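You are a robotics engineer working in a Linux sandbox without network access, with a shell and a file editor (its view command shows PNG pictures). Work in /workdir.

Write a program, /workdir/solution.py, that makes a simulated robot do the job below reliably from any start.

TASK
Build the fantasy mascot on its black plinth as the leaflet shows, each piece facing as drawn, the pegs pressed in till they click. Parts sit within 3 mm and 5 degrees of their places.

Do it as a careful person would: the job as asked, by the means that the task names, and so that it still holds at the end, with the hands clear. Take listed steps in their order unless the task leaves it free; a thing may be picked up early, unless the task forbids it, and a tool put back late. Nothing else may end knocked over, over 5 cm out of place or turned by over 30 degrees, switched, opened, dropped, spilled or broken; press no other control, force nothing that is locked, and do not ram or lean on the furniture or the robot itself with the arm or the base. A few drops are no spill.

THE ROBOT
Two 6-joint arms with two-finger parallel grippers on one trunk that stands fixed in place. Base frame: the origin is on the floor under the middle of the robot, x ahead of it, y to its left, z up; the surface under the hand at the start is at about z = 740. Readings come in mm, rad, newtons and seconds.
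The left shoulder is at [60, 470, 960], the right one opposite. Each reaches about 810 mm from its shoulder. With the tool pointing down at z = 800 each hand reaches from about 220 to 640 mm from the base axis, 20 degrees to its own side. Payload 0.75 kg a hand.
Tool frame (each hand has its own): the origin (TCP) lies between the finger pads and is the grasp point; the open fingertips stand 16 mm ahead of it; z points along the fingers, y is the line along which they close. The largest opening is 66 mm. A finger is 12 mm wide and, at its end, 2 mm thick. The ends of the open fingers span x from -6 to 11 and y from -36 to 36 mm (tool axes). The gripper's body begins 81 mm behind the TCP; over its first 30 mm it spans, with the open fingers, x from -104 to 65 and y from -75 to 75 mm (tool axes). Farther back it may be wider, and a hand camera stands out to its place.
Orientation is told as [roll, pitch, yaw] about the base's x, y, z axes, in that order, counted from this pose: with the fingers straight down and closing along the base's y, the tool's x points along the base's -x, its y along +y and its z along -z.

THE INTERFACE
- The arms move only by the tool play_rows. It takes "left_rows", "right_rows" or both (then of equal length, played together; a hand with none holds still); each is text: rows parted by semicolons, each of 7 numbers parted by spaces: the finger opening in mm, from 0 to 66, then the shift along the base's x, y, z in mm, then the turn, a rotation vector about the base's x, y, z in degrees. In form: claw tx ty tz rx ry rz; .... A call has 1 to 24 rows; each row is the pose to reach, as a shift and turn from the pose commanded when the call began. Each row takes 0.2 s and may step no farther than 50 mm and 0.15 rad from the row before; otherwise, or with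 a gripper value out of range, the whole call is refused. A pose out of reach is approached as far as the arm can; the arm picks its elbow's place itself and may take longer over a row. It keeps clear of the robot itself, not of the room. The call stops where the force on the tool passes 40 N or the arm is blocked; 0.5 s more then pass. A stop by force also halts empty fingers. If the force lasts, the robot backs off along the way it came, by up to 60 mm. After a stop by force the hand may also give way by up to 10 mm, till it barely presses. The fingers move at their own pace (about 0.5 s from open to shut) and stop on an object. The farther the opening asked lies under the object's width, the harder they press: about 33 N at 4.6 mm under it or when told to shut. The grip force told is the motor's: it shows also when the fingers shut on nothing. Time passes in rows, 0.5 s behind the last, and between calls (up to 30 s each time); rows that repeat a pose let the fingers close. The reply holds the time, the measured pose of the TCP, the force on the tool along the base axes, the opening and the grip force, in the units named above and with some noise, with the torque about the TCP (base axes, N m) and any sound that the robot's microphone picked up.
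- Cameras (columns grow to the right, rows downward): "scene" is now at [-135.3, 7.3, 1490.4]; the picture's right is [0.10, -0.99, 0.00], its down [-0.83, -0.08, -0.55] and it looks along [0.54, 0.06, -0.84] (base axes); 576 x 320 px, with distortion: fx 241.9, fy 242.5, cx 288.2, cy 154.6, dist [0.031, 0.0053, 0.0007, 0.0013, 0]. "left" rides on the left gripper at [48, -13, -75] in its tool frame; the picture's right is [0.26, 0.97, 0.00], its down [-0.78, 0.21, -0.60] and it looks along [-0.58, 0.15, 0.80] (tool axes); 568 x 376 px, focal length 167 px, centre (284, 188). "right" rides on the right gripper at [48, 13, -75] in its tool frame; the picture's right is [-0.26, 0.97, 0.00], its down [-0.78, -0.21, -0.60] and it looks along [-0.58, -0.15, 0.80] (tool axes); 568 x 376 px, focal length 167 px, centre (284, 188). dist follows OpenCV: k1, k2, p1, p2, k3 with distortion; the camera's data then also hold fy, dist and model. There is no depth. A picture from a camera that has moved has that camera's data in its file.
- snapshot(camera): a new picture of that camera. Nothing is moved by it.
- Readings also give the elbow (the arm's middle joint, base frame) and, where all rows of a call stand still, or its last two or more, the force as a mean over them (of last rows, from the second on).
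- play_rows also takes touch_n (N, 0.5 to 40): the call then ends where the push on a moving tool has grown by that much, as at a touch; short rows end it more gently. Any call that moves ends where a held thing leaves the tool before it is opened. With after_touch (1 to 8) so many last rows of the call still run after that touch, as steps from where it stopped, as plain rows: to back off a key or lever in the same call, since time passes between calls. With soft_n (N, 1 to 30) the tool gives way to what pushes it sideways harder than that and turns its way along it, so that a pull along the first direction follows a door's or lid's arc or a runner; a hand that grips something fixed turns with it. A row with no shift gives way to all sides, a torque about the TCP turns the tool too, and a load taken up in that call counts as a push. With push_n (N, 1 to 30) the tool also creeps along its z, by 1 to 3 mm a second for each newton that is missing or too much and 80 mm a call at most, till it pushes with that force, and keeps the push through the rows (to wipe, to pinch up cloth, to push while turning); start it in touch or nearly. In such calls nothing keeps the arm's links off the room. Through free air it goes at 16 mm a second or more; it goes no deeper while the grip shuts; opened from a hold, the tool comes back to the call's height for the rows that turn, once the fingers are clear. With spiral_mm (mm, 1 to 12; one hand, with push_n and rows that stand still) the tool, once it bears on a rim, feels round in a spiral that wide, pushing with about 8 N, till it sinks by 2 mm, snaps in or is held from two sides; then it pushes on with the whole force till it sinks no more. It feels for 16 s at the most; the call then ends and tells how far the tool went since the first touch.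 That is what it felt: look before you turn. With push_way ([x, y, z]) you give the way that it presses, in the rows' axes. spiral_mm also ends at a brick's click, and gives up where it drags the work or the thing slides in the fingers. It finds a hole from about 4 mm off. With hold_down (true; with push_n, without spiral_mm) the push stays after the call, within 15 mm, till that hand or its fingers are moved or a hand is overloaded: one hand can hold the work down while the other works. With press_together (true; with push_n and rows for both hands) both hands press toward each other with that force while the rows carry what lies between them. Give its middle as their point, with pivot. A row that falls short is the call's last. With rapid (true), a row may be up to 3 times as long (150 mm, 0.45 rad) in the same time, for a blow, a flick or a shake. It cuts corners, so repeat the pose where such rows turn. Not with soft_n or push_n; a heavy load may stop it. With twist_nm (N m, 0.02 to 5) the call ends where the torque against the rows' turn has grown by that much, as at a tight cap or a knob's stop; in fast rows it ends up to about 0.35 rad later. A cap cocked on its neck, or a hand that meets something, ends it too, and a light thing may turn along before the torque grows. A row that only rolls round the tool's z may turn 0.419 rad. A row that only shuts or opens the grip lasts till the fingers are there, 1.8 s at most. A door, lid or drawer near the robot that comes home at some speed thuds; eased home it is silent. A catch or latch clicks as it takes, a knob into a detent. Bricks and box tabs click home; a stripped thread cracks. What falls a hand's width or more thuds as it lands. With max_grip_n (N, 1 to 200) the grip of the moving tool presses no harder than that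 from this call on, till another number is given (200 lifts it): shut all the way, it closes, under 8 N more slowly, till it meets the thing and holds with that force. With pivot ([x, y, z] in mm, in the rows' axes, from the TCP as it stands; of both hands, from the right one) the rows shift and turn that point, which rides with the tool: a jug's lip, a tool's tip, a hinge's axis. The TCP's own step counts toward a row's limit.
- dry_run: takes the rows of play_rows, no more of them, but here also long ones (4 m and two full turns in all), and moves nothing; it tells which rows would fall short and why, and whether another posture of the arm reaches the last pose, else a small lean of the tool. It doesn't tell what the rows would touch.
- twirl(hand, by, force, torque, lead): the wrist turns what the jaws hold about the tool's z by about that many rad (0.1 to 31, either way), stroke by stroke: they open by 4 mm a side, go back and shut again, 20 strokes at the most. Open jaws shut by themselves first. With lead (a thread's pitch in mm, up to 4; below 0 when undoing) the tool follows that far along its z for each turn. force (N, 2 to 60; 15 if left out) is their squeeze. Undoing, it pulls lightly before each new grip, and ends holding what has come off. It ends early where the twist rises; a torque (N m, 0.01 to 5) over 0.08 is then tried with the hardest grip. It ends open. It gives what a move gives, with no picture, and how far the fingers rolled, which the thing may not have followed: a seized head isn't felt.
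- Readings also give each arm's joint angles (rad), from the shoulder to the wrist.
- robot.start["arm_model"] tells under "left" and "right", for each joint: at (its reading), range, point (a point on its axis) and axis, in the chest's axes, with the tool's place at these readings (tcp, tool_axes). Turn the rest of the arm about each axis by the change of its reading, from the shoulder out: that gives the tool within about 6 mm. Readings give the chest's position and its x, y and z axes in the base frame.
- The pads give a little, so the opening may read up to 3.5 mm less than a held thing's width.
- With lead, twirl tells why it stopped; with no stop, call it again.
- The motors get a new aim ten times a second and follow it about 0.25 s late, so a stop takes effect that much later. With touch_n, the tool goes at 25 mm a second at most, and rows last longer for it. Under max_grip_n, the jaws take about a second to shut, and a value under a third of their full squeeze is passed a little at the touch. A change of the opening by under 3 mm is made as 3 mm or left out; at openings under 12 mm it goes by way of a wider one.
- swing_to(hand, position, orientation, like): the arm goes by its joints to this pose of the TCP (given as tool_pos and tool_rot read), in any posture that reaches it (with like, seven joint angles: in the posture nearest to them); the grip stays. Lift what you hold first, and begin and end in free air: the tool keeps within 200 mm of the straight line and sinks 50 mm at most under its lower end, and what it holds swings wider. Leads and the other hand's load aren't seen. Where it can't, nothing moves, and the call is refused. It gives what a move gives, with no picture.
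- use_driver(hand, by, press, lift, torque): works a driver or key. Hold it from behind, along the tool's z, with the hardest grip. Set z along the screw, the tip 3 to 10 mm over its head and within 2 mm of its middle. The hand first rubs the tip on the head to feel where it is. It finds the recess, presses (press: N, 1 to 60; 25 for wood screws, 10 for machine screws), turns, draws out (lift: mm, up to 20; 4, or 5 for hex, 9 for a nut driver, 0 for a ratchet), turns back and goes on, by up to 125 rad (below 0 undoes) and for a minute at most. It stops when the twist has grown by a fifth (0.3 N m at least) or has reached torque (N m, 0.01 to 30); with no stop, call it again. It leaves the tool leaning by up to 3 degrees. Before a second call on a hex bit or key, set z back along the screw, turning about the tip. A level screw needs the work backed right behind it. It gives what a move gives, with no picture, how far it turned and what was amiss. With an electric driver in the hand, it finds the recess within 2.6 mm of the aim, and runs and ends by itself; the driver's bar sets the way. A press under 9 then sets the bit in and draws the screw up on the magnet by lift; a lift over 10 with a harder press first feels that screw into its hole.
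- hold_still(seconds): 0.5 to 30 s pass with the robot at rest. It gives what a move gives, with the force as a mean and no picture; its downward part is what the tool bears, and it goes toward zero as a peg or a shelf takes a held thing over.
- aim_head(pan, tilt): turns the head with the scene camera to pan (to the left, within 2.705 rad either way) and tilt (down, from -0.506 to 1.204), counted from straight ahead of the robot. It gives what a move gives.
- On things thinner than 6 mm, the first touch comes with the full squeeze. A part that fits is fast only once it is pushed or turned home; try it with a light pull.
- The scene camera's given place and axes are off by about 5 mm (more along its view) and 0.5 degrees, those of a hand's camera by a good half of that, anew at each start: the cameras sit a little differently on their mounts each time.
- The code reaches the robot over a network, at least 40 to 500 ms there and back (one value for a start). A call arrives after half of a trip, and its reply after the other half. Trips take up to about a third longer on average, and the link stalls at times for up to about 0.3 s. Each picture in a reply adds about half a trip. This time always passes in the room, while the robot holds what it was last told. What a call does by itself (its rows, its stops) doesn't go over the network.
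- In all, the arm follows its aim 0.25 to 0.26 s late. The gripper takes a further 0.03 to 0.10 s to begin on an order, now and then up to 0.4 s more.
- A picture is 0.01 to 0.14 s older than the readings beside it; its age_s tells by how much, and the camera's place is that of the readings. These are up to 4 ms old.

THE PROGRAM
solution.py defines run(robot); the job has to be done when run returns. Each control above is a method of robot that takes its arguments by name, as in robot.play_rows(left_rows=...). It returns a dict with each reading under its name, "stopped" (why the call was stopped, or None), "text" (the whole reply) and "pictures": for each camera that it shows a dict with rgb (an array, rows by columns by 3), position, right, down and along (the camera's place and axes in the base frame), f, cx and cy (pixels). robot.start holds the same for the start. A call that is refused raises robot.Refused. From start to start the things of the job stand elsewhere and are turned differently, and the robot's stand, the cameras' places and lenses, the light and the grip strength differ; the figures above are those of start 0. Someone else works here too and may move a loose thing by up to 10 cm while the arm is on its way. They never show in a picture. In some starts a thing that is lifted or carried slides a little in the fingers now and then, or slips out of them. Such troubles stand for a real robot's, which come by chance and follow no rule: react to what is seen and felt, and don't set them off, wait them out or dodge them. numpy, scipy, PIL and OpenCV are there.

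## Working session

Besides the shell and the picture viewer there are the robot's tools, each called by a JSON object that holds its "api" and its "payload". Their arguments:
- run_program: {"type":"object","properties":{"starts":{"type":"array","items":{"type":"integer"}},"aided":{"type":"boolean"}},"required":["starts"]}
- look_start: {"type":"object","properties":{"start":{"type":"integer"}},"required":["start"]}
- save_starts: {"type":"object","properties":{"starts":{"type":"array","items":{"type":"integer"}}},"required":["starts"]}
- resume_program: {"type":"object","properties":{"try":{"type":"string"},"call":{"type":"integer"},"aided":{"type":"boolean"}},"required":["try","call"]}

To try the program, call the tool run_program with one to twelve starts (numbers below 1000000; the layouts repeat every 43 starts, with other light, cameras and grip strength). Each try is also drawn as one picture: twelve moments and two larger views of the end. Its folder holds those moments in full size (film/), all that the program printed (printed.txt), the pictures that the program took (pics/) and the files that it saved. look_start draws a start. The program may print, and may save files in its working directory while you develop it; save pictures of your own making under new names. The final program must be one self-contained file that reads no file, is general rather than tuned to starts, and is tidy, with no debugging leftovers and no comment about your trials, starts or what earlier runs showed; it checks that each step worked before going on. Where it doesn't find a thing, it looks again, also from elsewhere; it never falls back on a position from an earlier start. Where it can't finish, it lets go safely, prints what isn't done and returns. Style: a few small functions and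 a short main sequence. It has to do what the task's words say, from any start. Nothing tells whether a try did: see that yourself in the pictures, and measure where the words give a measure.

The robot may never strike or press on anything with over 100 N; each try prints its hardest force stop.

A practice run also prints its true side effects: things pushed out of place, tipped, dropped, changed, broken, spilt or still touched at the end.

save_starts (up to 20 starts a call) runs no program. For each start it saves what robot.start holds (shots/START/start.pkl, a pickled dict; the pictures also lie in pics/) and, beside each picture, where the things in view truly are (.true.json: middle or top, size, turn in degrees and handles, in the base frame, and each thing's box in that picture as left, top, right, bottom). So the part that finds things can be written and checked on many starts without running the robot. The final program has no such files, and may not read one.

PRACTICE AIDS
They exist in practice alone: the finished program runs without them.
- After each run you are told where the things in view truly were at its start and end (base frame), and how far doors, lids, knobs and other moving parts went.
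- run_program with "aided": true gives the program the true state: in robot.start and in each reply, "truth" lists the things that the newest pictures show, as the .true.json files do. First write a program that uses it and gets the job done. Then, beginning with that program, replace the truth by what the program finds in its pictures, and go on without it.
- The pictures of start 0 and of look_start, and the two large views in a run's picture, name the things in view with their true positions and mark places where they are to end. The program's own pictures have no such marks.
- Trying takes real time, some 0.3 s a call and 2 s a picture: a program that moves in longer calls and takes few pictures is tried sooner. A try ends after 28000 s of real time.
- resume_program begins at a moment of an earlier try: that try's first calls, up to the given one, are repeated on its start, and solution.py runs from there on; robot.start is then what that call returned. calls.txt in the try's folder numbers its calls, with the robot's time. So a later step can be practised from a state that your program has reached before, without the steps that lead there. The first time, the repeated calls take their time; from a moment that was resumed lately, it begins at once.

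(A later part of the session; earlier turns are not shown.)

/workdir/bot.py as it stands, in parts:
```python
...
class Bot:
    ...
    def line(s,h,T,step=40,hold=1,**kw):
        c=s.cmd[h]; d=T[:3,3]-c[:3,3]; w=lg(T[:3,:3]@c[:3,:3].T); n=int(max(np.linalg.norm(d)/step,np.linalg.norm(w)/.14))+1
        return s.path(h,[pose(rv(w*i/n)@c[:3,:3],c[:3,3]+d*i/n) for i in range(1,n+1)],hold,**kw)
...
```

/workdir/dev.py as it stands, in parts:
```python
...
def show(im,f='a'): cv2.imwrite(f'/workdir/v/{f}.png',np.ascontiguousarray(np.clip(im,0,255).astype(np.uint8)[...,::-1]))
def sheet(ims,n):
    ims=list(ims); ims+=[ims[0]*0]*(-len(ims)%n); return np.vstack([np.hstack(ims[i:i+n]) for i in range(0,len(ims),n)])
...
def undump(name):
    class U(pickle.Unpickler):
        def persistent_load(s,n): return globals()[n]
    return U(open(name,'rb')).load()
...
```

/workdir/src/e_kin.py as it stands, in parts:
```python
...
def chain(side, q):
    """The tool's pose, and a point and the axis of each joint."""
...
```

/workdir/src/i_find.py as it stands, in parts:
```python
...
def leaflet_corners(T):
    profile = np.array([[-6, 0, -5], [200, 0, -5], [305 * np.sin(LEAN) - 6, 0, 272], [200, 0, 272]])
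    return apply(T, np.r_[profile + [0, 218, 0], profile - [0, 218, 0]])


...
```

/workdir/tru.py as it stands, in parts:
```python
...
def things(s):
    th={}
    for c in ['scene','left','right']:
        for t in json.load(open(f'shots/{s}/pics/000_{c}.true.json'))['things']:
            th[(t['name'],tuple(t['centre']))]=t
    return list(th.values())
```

```bash
cd /workdir && sed -n '284,470p' runs/035_start0/say.txt | grep -v -E "    off|  watch|  measure" | cut -c1-190 | head -120
```

```text
[903 120]   at grasp [ 1.6 -0.4  0.3] mm [-0.  0.  0.] deg [-2.6 -0.7 -1.7]
[905 120]   at grasp [0.9 0.1 0.1] mm [-0.1  0.1  0. ] deg [-5.3 -2.5 -0.5]
[906 120]   shut spine 7.8 [8.591]
[908 120]   match spine [0.194] [319.] [ 0.   0.3 -0.3] mm [ 0.4 -0.3  0.1] deg
[908 120]   stay 0.2558621845048161
[937 126]   in? True [ 0.1 -0.1  6.6] [10.2  9.3  2.6]
[939 126]   down [ 0.25  -0.157  4.428] [-0.001  0.003 -0.001]
[939 127]   seen [1.047 0.658 4.602] [ 0.009 -0.036  0.009]
[941 127]     press 6 [-0.  0. -0.] [-0.1 -0.1 -0.1] [10.8 10.   8.8] 7.8
[942 127]     press 10 [-0.4 -0.2  0.1] [ 0.1 -0.1 -0. ] [-0.2 -1.7  7.9] 7.8
[944 127]     press 13 [-0.5 -0.4 -0.1] [ 0.1 -0.2 -0.1] [ 7.3  5.9 11.8] 7.8
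[945 127]    TEXT 533 play_rows ['heard: snap']
[945 127]     press 16 [-0.9 -0.4 -0.7] [ 0.2 -0.2 -0.2] [-0.3 -0.4 12.2] 7.8
[950 127] SEATED spine [0.15  0.108] [ 1127. 24200.] [0.9 0.5 1.7] mm [ 0.7 -0.2 -1.1] deg [ 8.4  0.5 38.6]
[950 134] PLAN spine (-11.5, 0, 34.6) right 0 cost 1.6 at [-2.  0. 20.] z [-0.83  0.   -0.56] y [ 0. -1. -0.] w 8 p 9 wedge 0.10 spine [ 379.6 -183.4  773.8] yaw -90 tilt 3 low 751.8
[965 134]   match spine [0.394] [44.] [ 0.4 -0.3 -2.6] mm [-0.9  0.7 -0.3] deg
[974 134]   at grasp [ 0.4 -1.9 -0.1] mm [ 0.2 -0.1  0.1] deg [ 1.4  0.4 -2. ]
[975 134]   at grasp [ 0.7 -1.3 -0.1] mm [-0.  -0.   0.2] deg [ 4.  1. -4.]
[978 134]   shut spine 7.8 [8.188]
[979 134]   match spine [0.257] [888.] [-1.1 -0.3 -0.4] mm [-2.7  2.7 -4.1] deg
[979 134]   stay 0.6524293666958603
[1031 141]   in? False [-2.2  0.1 13.6] [-1.1 -0.4  8.5]
[1038 141]   in? False [-1.4  0.3 14.1] [ 0.2 -0.4  8.3]
[1046 141]   in? False [-2.6  0.5 14.3] [ 0.3 -0.9  8.8]
[1055 141]   in? False [-1.9  0.8 14.2] [1.6 0.4 7.8]
[1085 147]   in? False [-2.   0.8 14.5] [-7.7 -5.2  9.1]
[1090 147]   in? False [-1.4  1.9 14.6] [1.4 0.9 7.2]
[1096 147]   in? False [-1.4  1.4 14.7] [0.5 0.9 6.5]
[1102 147]   in? False [-1.8  0.7 14.7] [-1.7 -1.7  7.9]
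[1129 150]   in? True [-1.3 -0.2  7.9] [1.4 2.1 3.2]
[1131 150]   down [-0.973  0.232  4.674] [0.004 0.007 0.   ]
[1131 150]   seen [ 0.959 -0.919  5.281] [ 0.011 -0.047  0.028]
[1133 150]     press 6 [ 0. -0.  0.] [-0.5 -0.6 -0. ] [ 0.  -0.8  5.3] 7.3
[1134 150]     press 10 [ 0.  -0.  -0.2] [-0.4 -0.4 -0.2] [-2.4 -3.1 12. ] 7.3
[1135 150]    TEXT 621 play_rows ['heard: snap']
[1135 150]     press 13 [ 0.3 -0.  -1.3] [-0.2 -0.1 -0.2] [-2.7 -3.5 14.9] 7.3
[1140 151] SEATED spine [0.149 0.219] [  910. 31929.] [ 0.9 -0.4  3.3] mm [ 2.  -0.5 -2.2] deg [-10.6  -0.4  37.9]
[1140 156] PLAN spine (26.5, 0, 37) right 0 cost 1.7 at [ 2.  0. 18.] z [-0.26  0.   -0.97] y [ 0. -1. -0.] w 9 p 9 wedge 0.07 spine [ 368.2 -315.6  770.4] yaw -94 tilt 1 low 748.4
[1149 157]   match spine [0.17] [213.] [0.2 0.2 0.3] mm [-0.4 -0.1 -0.1] deg
[1155 157]   at grasp [-1.2 -0.4  0.3] mm [-0.2 -0.1 -0. ] deg [ 1.4  1.2 -2.4]
[1156 157]   at grasp [0.5 0.  0.5] mm [-0.   0.3 -0. ] deg [ 1.9  0.7 -1.9]
[1158 157]   shut spine 7.8 [8.591]
[1159 157]   match spine [0.223] [381.] [ 0.3  0.4 -0.2] mm [ 0.7  0.2 -1.5] deg
[1159 157]   stay 0.27655708004345625
[1189 162]   in? True [-0.5 -0.4  6.6] [3.8 4.  4.1]
[1191 162]    TEXT 649 play_rows ['heard: snap']
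[1191 162]   down [ 0.178 -0.251  2.746] [-0.    -0.002  0.003]
[1191 163]   seen [0.941 0.249 2.747] [ 0.004 -0.02   0.005]
[1198 164] SEATED spine [0.179 0.114] [ 1000. 25021.] [ 1.  -0.1  2.8] mm [-0.2  0.1  0.5] deg [27.5 -0.1 39.8]
[1198 167] PLAN spine (-30.5, 0, 31.7) right 0 cost 1.7 at [ 2.  0. 18.] z [-0.5   0.   -0.87] y [ 0. -1. -0.] w 9 p 9 wedge 0.08 spine [ 375.5 -224.4  772. ] yaw 85 tilt 0 low 750.0
[1216 168]   match spine [0.186] [227.] [ 0.5  0.6 -1.1] mm [-0.1  0.2 -0.3] deg
[1222 168]   at grasp [-0.3 -2.3  0.3] mm [-0.   0.1 -0.2] deg [-4.8 -4.8 -0.5]
[1223 168]   at grasp [ 1.2 -0.7  0.4] mm [-0.   0.2 -0.1] deg [ 4.9  4.7 -2.8]
[1226 168]   shut spine 7.8 [8.605]
[1228 168]   match spine [0.478] [501.] [-1.   1.2 -1.1] mm [ 3.1  2.3 -3. ] deg
[1228 168]   wide match [0.64  0.358] [266. 475.] [-2.9  1.5 -2.4] mm [ 3.6  1.8 -2.1] deg
[1228 168]   stay 0.7544425660499363
[1233 168]    TEXT 670 play_rows ['heard: thud, thud, thud', 'stopped in row 18 (right hand): the held thing left the tool; the commanded pose is now the measured one']
[1233 168] CUT ['stopped in row 18 (right hand): the held thing left the tool; the commanded pose is now the measured one']
[1243 169] TROUBLE 674 the spine slipped out of the fingers ['fill', 'seat_piece', 'insert', 'sight_joint', 'check_hold']
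[1292 172] yellow 24.5 [125. 129. 145. 415.]
[1292 172]     [ 266. -233.  771.] [('spine', 0.19), ('spine', 0.19), ('spine', 0.19)]
[1292 172]     [ 266. -233.  771.] [('spine', 0.17)]
[1292 174] PLAN spine (-30.5, 0, 31.7) right 0 cost 5.7 at [ 2.  0. 18.] z [-0.5   0.   -0.87] y [ 0. -1. -0.] w 9 p 9 wedge 0.08 spine [ 268.9 -232.2  775.8] yaw 106 tilt 8 low 753.9
[1297 174]   match spine [0.244] [274.] [ 0.7  1.  -2. ] mm [ 0.5  0.  -0.1] deg
[1303 174]   at grasp [-1.8 -0.2  1.4] mm [-0.1 -0.1 -0.1] deg [-1.  -3.6 -2.1]
[1304 174]   at grasp [-1.2  0.1  0.7] mm [-0.1  0.  -0. ] deg [-1.4 -2.4 -0.4]
[1307 174]   shut spine 7.8 [8.605]
[1308 174]   match spine [0.254] [561.] [-1.1  0.6 -0.5] mm [ 1.4  1.2 -1.3] deg
[1308 174]   stay 0.24452080484959843
[1355 183]   in? True [-1.7 -0.2  9.5] [-0.7 -0.6  2.2]
[1357 183]   down [-1.855  0.123  6.241] [ 0.     0.008 -0.002]
[1357 184]   seen [1.735 0.23  6.456] [-0.024 -0.104  0.005]
[1360 184]     press 6 [ 0. -0. -0.] [-0.2  0.2 -0. ] [ 7.2  5.  10.4] 7.8
[1361 184]     press 10 [-0.2 -0.3 -0.2] [ 0.1 -0.1 -0.2] [ 7.3  4.7 13.7] 7.8
[1362 184]     press 13 [-0.5 -0.2 -0.4] [ 0.  -0.2  0. ] [ 6.   6.  14.1] 7.8
[1363 184]     press 16 [-0.7 -0.3 -0.4] [ 0.1 -0.3  0.1] [ 8.4  8.9 17. ] 7.8
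[1364 184]    TEXT 758 play_rows ['heard: snap']
[1364 184]     press 19 [-0.9 -0.8 -1.6] [-0.1 -0.4  0.2] [ 2.3  2.7 16.4] 7.8
[1369 185] SEATED spine [0.142 0.141] [ 1043. 19298.] [1.2 0.1 3. ] mm [ 0.3 -1.2  0.2] deg [-29.3   0.1  34.7]
[1369 185] TROUBLE 763 no spine can be picked up ['fill', 'fetch']
[1415 187] TROUBLE 808 no spine can be picked up ['fill', 'fetch']
[1454 190] TROUBLE 852 no spine can be picked up ['fill', 'fetch']
```

```bash
cd /workdir && grep -n -E "PLAN|press|TEXT|CUT|TROUBLE" runs/035_start19/say.txt | cut -c1-260 | tail -62
```

```text
71:[276 32]    TEXT 183 play_rows ["right hand out of reach, approached as far as the arm can: row 13 (row 13: the arm would meet the robot's body; short by 3.0 mm and 0.035 rad)"]
72:[276 32] CUT ["right hand out of reach, approached as far as the arm can: row 13 (row 13: the arm would meet the robot's body; short by 3.0 mm and 0.035 rad)"]
95:[317 42] PLAN front leg (-44, 17, 0) left 0 cost 2.6 at [-0.  3. 53.] z [-0.   -0.87 -0.5 ] y [ 1. -0. -0.] w 23 p 24 wedge -0.09 front leg [415.2 400.9 745.5] yaw 102 tilt 90 low 736.4
112:[370 46]     press 6 [-0.  0.  0.] [ 0.2 -0.5  0. ] [-5.2  3.   5.2] 22.2
113:[371 46]     press 10 [ 0.1  0.  -0.1] [ 0.4 -0.5  0.1] [-3.8  3.3  8.7] 22.2
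114:[373 46]     press 13 [ 0.4 -0.4 -0.3] [ 0.3 -0.3  0.1] [-5.2  4.3 14.3] 22.2
115:[374 46]     press 16 [ 0.6 -0.8 -0. ] [ 0.4 -0.1  0.1] [-4.   1.8 14.9] 22.2
116:[375 46]     press 19 [ 0.6 -0.8 -0.1] [ 0.4 -0.2  0. ] [-2.4  1.3 16.5] 22.2
117:[376 46]    TEXT 249 play_rows ['heard: snap']
118:[376 46]     press 22 [ 0.5 -1.2 -1.2] [ 0.5 -0.4 -0. ] [ 4.9 -4.6 16.8] 22.2
120:[381 52] PLAN hind leg (42, 17, 0) left 1 cost 5.4 at [-5.  0.  4.] z [-0. -1. -0.] y [ 0.99 -0.   -0.16] w 35 p 35 wedge 0.03 hind leg [549.9 381.6 747.1] yaw 18 tilt 90 low 736.8
144:[453 58]     press 6 [0. 0. 0.] [ 0.1  0.1 -0.7] [-3.3 -5.1  4.3] 37.8
145:[454 58]     press 10 [-0.2 -0.3  0.2] [-0.1 -0.1 -0.4] [-2.9 -0.8  7.5] 37.8
146:[455 58]     press 13 [-0.3 -0.5  0.3] [-0.1  0.1 -0.4] [ 6.3  6.8 11.2] 37.8
147:[457 58]     press 16 [-0.7 -0.5  0. ] [ 0.   0.2 -0.3] [ 5.1  4.4 14.2] 37.8
148:[458 58]     press 19 [-0.8 -1.5 -0.8] [-0.2  0.4 -0.4] [-0.8 -0.6 16. ] 37.5
149:[459 58]     press 22 [-0.8 -2.6 -2.5] [-0.6  0.2 -0.1] [ 4.8  3.8 17.4] 36.6
150:[460 58]     press 25 [-0.  -3.1 -2.6] [-0.5 -0.3  0.3] [ 4.7  3.6 17.1] 36.3
151:[462 58]    TEXT 299 play_rows ['stopped in row 2 (right hand): the force on the tool passed its limit at 70 N (the readings are from after the stop); the commanded pose is now the measured one']
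152:[462 58]     press 28 [ -2.7 -13.9 -29. ] [-2.3  2.4 -1.2] [-1.3 -1.9 -4.3] 0.0
157:[476 60] TROUBLE 308 the hind leg is not where it was ['fill', 'seat_piece', 'press_anew', 'come_to']
186:[586 73] PLAN hind leg (42, 17, 0) left 0 cost 2.4 at [ 2.  0. 62.] z [ 0.71  0.   -0.71] y [0. 1. 0.] w 20 p 20 wedge 0.01 hind leg [484.9  68.1 790.2] yaw 6 tilt 0 low 749.2
208:[642 92] TROUBLE 434 the hind leg or its seat is not to be seen ['fill', 'seat_piece', 'insert', 'sight_joint']
209:[666 94]    TEXT 438 play_rows ['the left forearm leant on something, up to 26 N', 'stopped in row 22 (left hand): the arm was blocked; the commanded pose is now the measured one']
210:[666 94] CUT ['stopped in row 22 (left hand): the arm was blocked; the commanded pose is now the measured one']
211:[676 94]    TEXT 443 play_rows ['the left forearm leant on something, up to 26 N']
212:[677 95]    TEXT 444 play_rows ['the left forearm leant on something, up to 28 N', 'stopped in row 3 (left hand): the arm was blocked; the commanded pose is now the measured one']
213:[677 95] CUT ['stopped in row 3 (left hand): the arm was blocked; the commanded pose is now the measured one']
214:[679 95]    TEXT 446 play_rows ['the left forearm leant on something, up to 10 N', 'stopped in row 4 (left hand): the arm was blocked; the commanded pose is now the measured one']
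215:[679 95] CUT ['stopped in row 4 (left hand): the arm was blocked; the commanded pose is now the measured one']
```

```bash
cd /workdir && cat > t.py <<'E'
from dev import *
w,M,V=undump('runs/035_start19/state.pkl')
print(w.leaflet[:3,3], leaflet_corners(w.leaflet).round())
for m in M[-9:]:
    name,way,aim,q,off,trim,still,load,t=m
    s=SIDES[name]
    print(name,round(t),load,'from',chain(s,way[0])[0][:3,3].round(),'to',chain(s,way[-1])[0][:3,3].round(),'at',chain(s,q)[0][:3,3].round(),q.round(2),'elbow',chain(s,q)[1][2].round(),'wrist',chain(s,q)[1][3].round())
E
python3 t.py; tail -12 runs/035_start19/printed.txt
```

```text
[657.502 -39.735 742.   ] [[ 633.  177.  737.]
 [ 838.  195.  737.]
 [ 778.  190. 1014.]
 [ 838.  195. 1014.]
 [ 671. -257.  737.]
 [ 876. -239.  737.]
 [ 816. -245. 1014.]
 [ 876. -239. 1014.]]
right 642 None from [507. -29. 801.] to [475. -32. 820.] at [474. -31. 820.] [ 0.73  0.8   1.79  2.8   0.79 -2.75] elbow [ 251. -297. 1125.] wrist [ 367. -192.  869.]
right 658 None from [474. -31. 820.] to [ 330. -480. 1010.] at [ 331. -482. 1011.] [-0.07 -0.6   2.35  0.04  0.89 -0.09] elbow [ -59. -462. 1241.] wrist [ 235. -482. 1187.]
left 659 hind leg from [497.  36. 861.] to [497.  36. 891.] at [495.  38. 893.] [ 0.97  0.71  1.25 -0.85  0.85  1.4 ] elbow [ 197.  272. 1149.] wrist [ 355.   44. 1035.]
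left 666 hind leg from [495.  38. 893.] to [492. 538. 791.] at [525. 550. 858.] [-0.52  0.67  1.56  0.98  1.32 -0.48] elbow [ 263.  585. 1157.] wrist [470. 703. 974.]
left 669 hind leg from [526. 550. 858.] to [492. 538. 791.] at [496. 539. 797.] [-0.53  0.8   1.61  0.98  1.33 -0.45] elbow [ 281.  600. 1127.] wrist [455. 702. 905.]
left 671 hind leg from [496. 539. 797.] to [492. 538. 761.] at [494. 538. 763.] [-0.53  0.88  1.59  1.    1.29 -0.49] elbow [ 292.  607. 1105.] wrist [453. 702. 871.]
left 676 None from [494. 538. 763.] to [486. 573. 786.] at [483. 536. 771.] [-0.53  0.88  1.57  0.94  1.37 -0.45] elbow [ 292.  606. 1106.] wrist [458. 704. 876.]
left 677 None from [483. 536. 771.] to [ 330.  480. 1010.] at [483. 539. 769.] [-0.52  0.87  1.56  0.89  1.35 -0.41] elbow [ 291.  604. 1109.] wrist [462. 703. 882.]
left 679 None from [483. 539. 769.] to [ 330.  480. 1010.] at [480. 546. 779.] [-0.52  0.81  1.58  0.83  1.33 -0.35] elbow [ 285.  599. 1123.] wrist [462. 701. 903.]
  File "/workdir/src/r_main.py", line 51, in fill
    clear_hands(world)
    ~~~~~~~~~~~^^^^^^^
  File "/workdir/src/r_main.py", line 40, in clear_hands
    travel(world, arm, home(arm))
    ~~~~~~^^^^^^^^^^^^^^^^^^^^^^^
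  File "/workdir/src/k_move.py", line 216, in travel
    follow({arm: free_way(world, arm, goal)}, .4, still)
    ~~~~~~^^^^^^^^^^^^^^^^^^^^^^^^^^^^^^^^^^^^^^^^^^^^^^
  File "/workdir/src/k_move.py", line 157, in follow
    raise Stopped('the arm was stopped')
dev.Stopped: the arm was stopped
```

View /workdir/runs/035_start19/film.png

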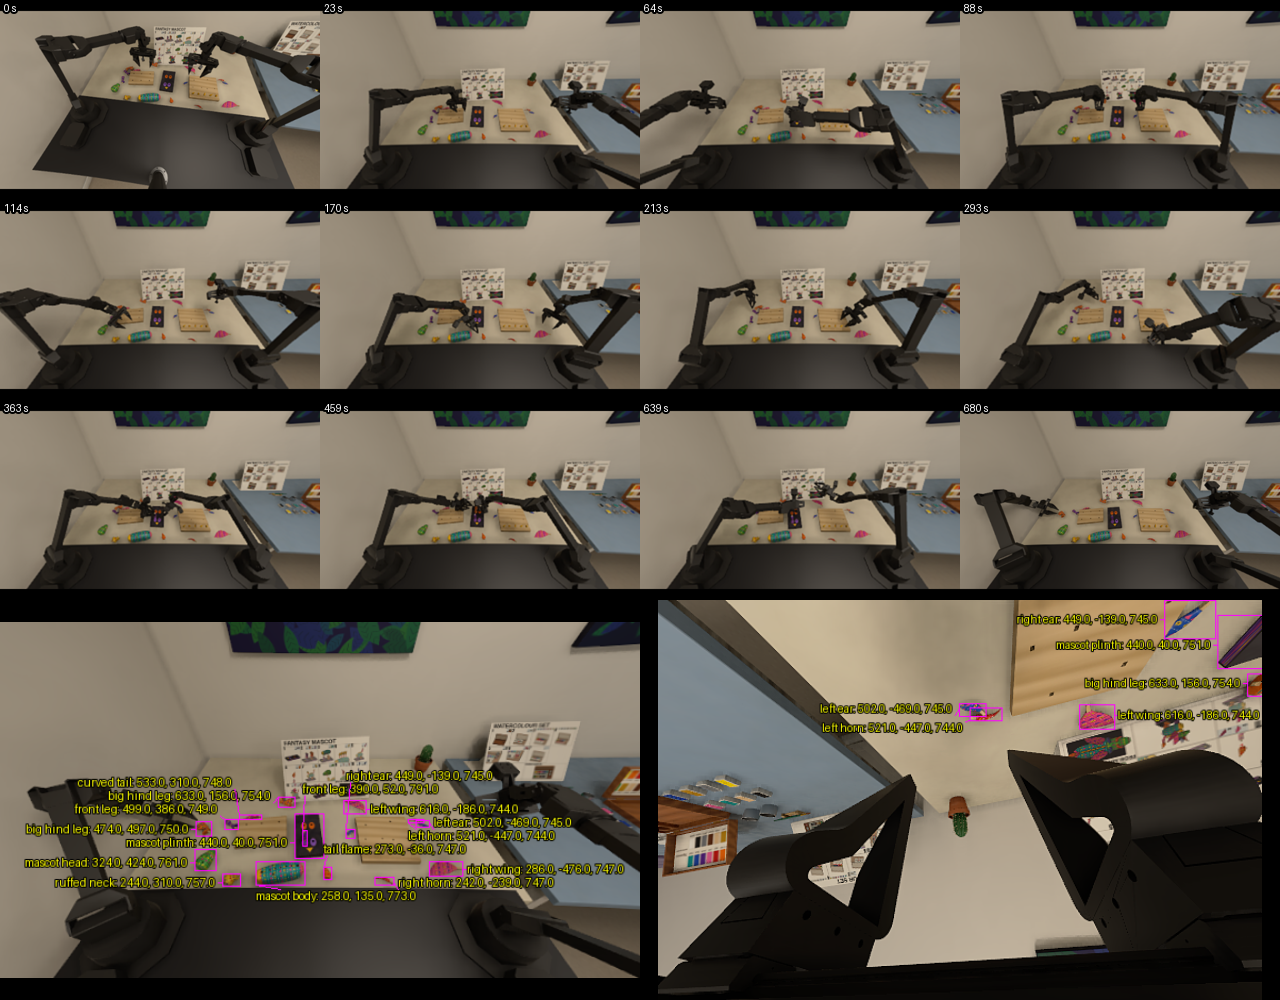

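```bash
cd /workdir && cat > t.py <<'E'
from dev import *
import json
ims=[]
for s in (1,3,6,10,14,21,26,31,36,40,42,44):
    im=cv2.imread(f'shots/{s}/pics/000_scene.png')[...,::-1].copy();c=json.load(open(f'shots/{s}/pics/000_scene.json'))
    K=np.array([[c['f'],0,c['cx']],[0,c.get('fy',c['f']),c['cy']],[0,0,1]]);im=cv2.undistort(im,K,np.array(c['dist']))
    R=np.array([c[k] for k in('right','down','along')])
    for y,col in((650,(0,255,0)),(740,(255,0,0)),(-650,(0,255,0)),(-740,(255,0,0))):
        P=(np.array([[x,y,740] for x in (200,900)])-c['position'])@R.T@K.T;P=(P[:,:2]/P[:,2:]).astype(int)
        cv2.line(im,tuple(map(int,P[0])),tuple(map(int,P[1])),col,1)
    ims.append(im[:200])
show(sheet(ims,3))
E
python3 t.py
```

```text
(no output)
```

View /workdir/v/a.png

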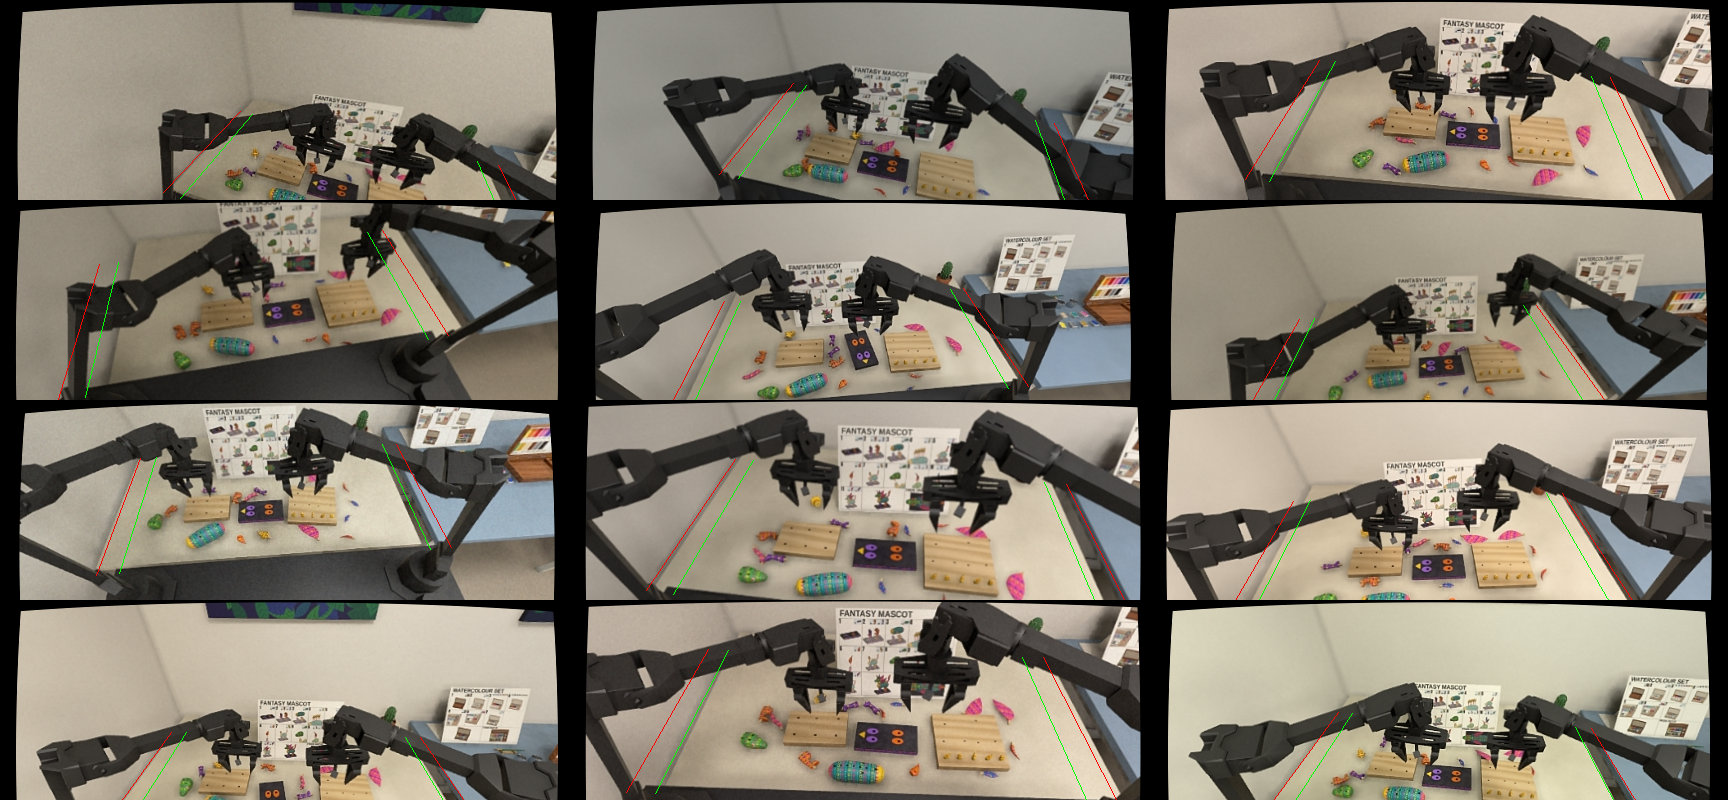

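```bash
cd /workdir && cat tru.py; cat > t.py <<'E'
from tru import *
import numpy as np
o=[]
for s in range(43):
    T=things(s);T=T if isinstance(T,list) else list(T.values())
    c=np.array([t['centre'] for t in T]);o.append((s,c[:,1].max(),c[:,1].min(),c[:,0].min(),c[:,0].max(),len(c)))
o=np.array(o).astype(int)
for k in range(1,6): print(np.sort(o[:,k]))
print(o[[10,14,19,31,1]])
E
python3 t.py
```

```text
import json
def things(s):
    th={}
    for c in ['scene','left','right']:
        for t in json.load(open(f'shots/{s}/pics/000_{c}.true.json'))['things']:
            th[(t['name'],tuple(t['centre']))]=t
    return list(th.values())
[289 330 334 348 355 377 382 387 390 390 393 400 402 407 411 420 420 424
 425 431 434 439 455 460 463 464 467 477 478 482 482 483 485 490 495 496
 498 507 519 528 546 566 605]
[-579 -549 -526 -525 -514 -513 -510 -504 -494 -491 -476 -471 -471 -470
 -458 -454 -445 -445 -441 -441 -439 -438 -432 -431 -430 -426 -418 -401
 -375 -369 -369 -357 -348 -343 -341 -341 -339 -319 -319 -292 -269 -269
 -242]
[211 216 236 241 244 249 250 250 256 257 258 260 260 264 267 270 272 273
 274 275 275 278 283 289 289 290 294 295 303 310 315 320 323 329 329 334
 337 337 346 350 353 370 370]
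[537 550 551 567 568 568 572 579 590 600 603 605 614 614 615 616 616 616
 617 620 621 631 631 633 634 637 640 641 647 654 660 661 666 666 677 684
 686 690 695 713 716 717 719]
[16 16 16 16 16 16 16 16 16 16 16 16 16 16 16 16 16 16 16 16 16 16 16 16
 16 16 16 16 16 16 16 16 16 16 16 16 16 16 16 16 16 16 16]
[[  10  330 -549  270  603   16]
 [  14  434 -504  256  572   16]
 [  19  424 -476  244  633   16]
 [  31  439 -418  275  647   16]
 [   1  496 -319  337  666   16]]
```

```bash
cd /workdir && cat > t.py <<'E'
from dev import *
import json
ims=[]
for s in range(43):
    im=cv2.imread(f'shots/{s}/pics/000_scene.png')[...,::-1].copy();c=json.load(open(f'shots/{s}/pics/000_scene.json'))
    K=np.array([[c['f'],0,c['cx']],[0,c.get('fy',c['f']),c['cy']],[0,0,1]]);im=cv2.undistort(im,K,np.array(c['dist']))
    R=np.array([c[k] for k in('right','down','along')])
    x,y=np.mgrid[1100:150:-5,900:450:-3.3]
    P=(np.dstack([x,y,740+0*x])-c['position'])@R.T@K.T;uv=(P[...,:2]/P[...,2:]).astype(np.float32)
    o=cv2.remap(im,uv,None,cv2.INTER_LINEAR)
    for yy in (600,700,800): o[::6,int((900-yy)/3.3)]=(255,0,0)
    cv2.putText(o,str(s),(2,14),0,.5,(0,0,255),1);ims.append(o)
show(sheet(ims,11))
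E
python3 t.py
```

```text
(no output)
```

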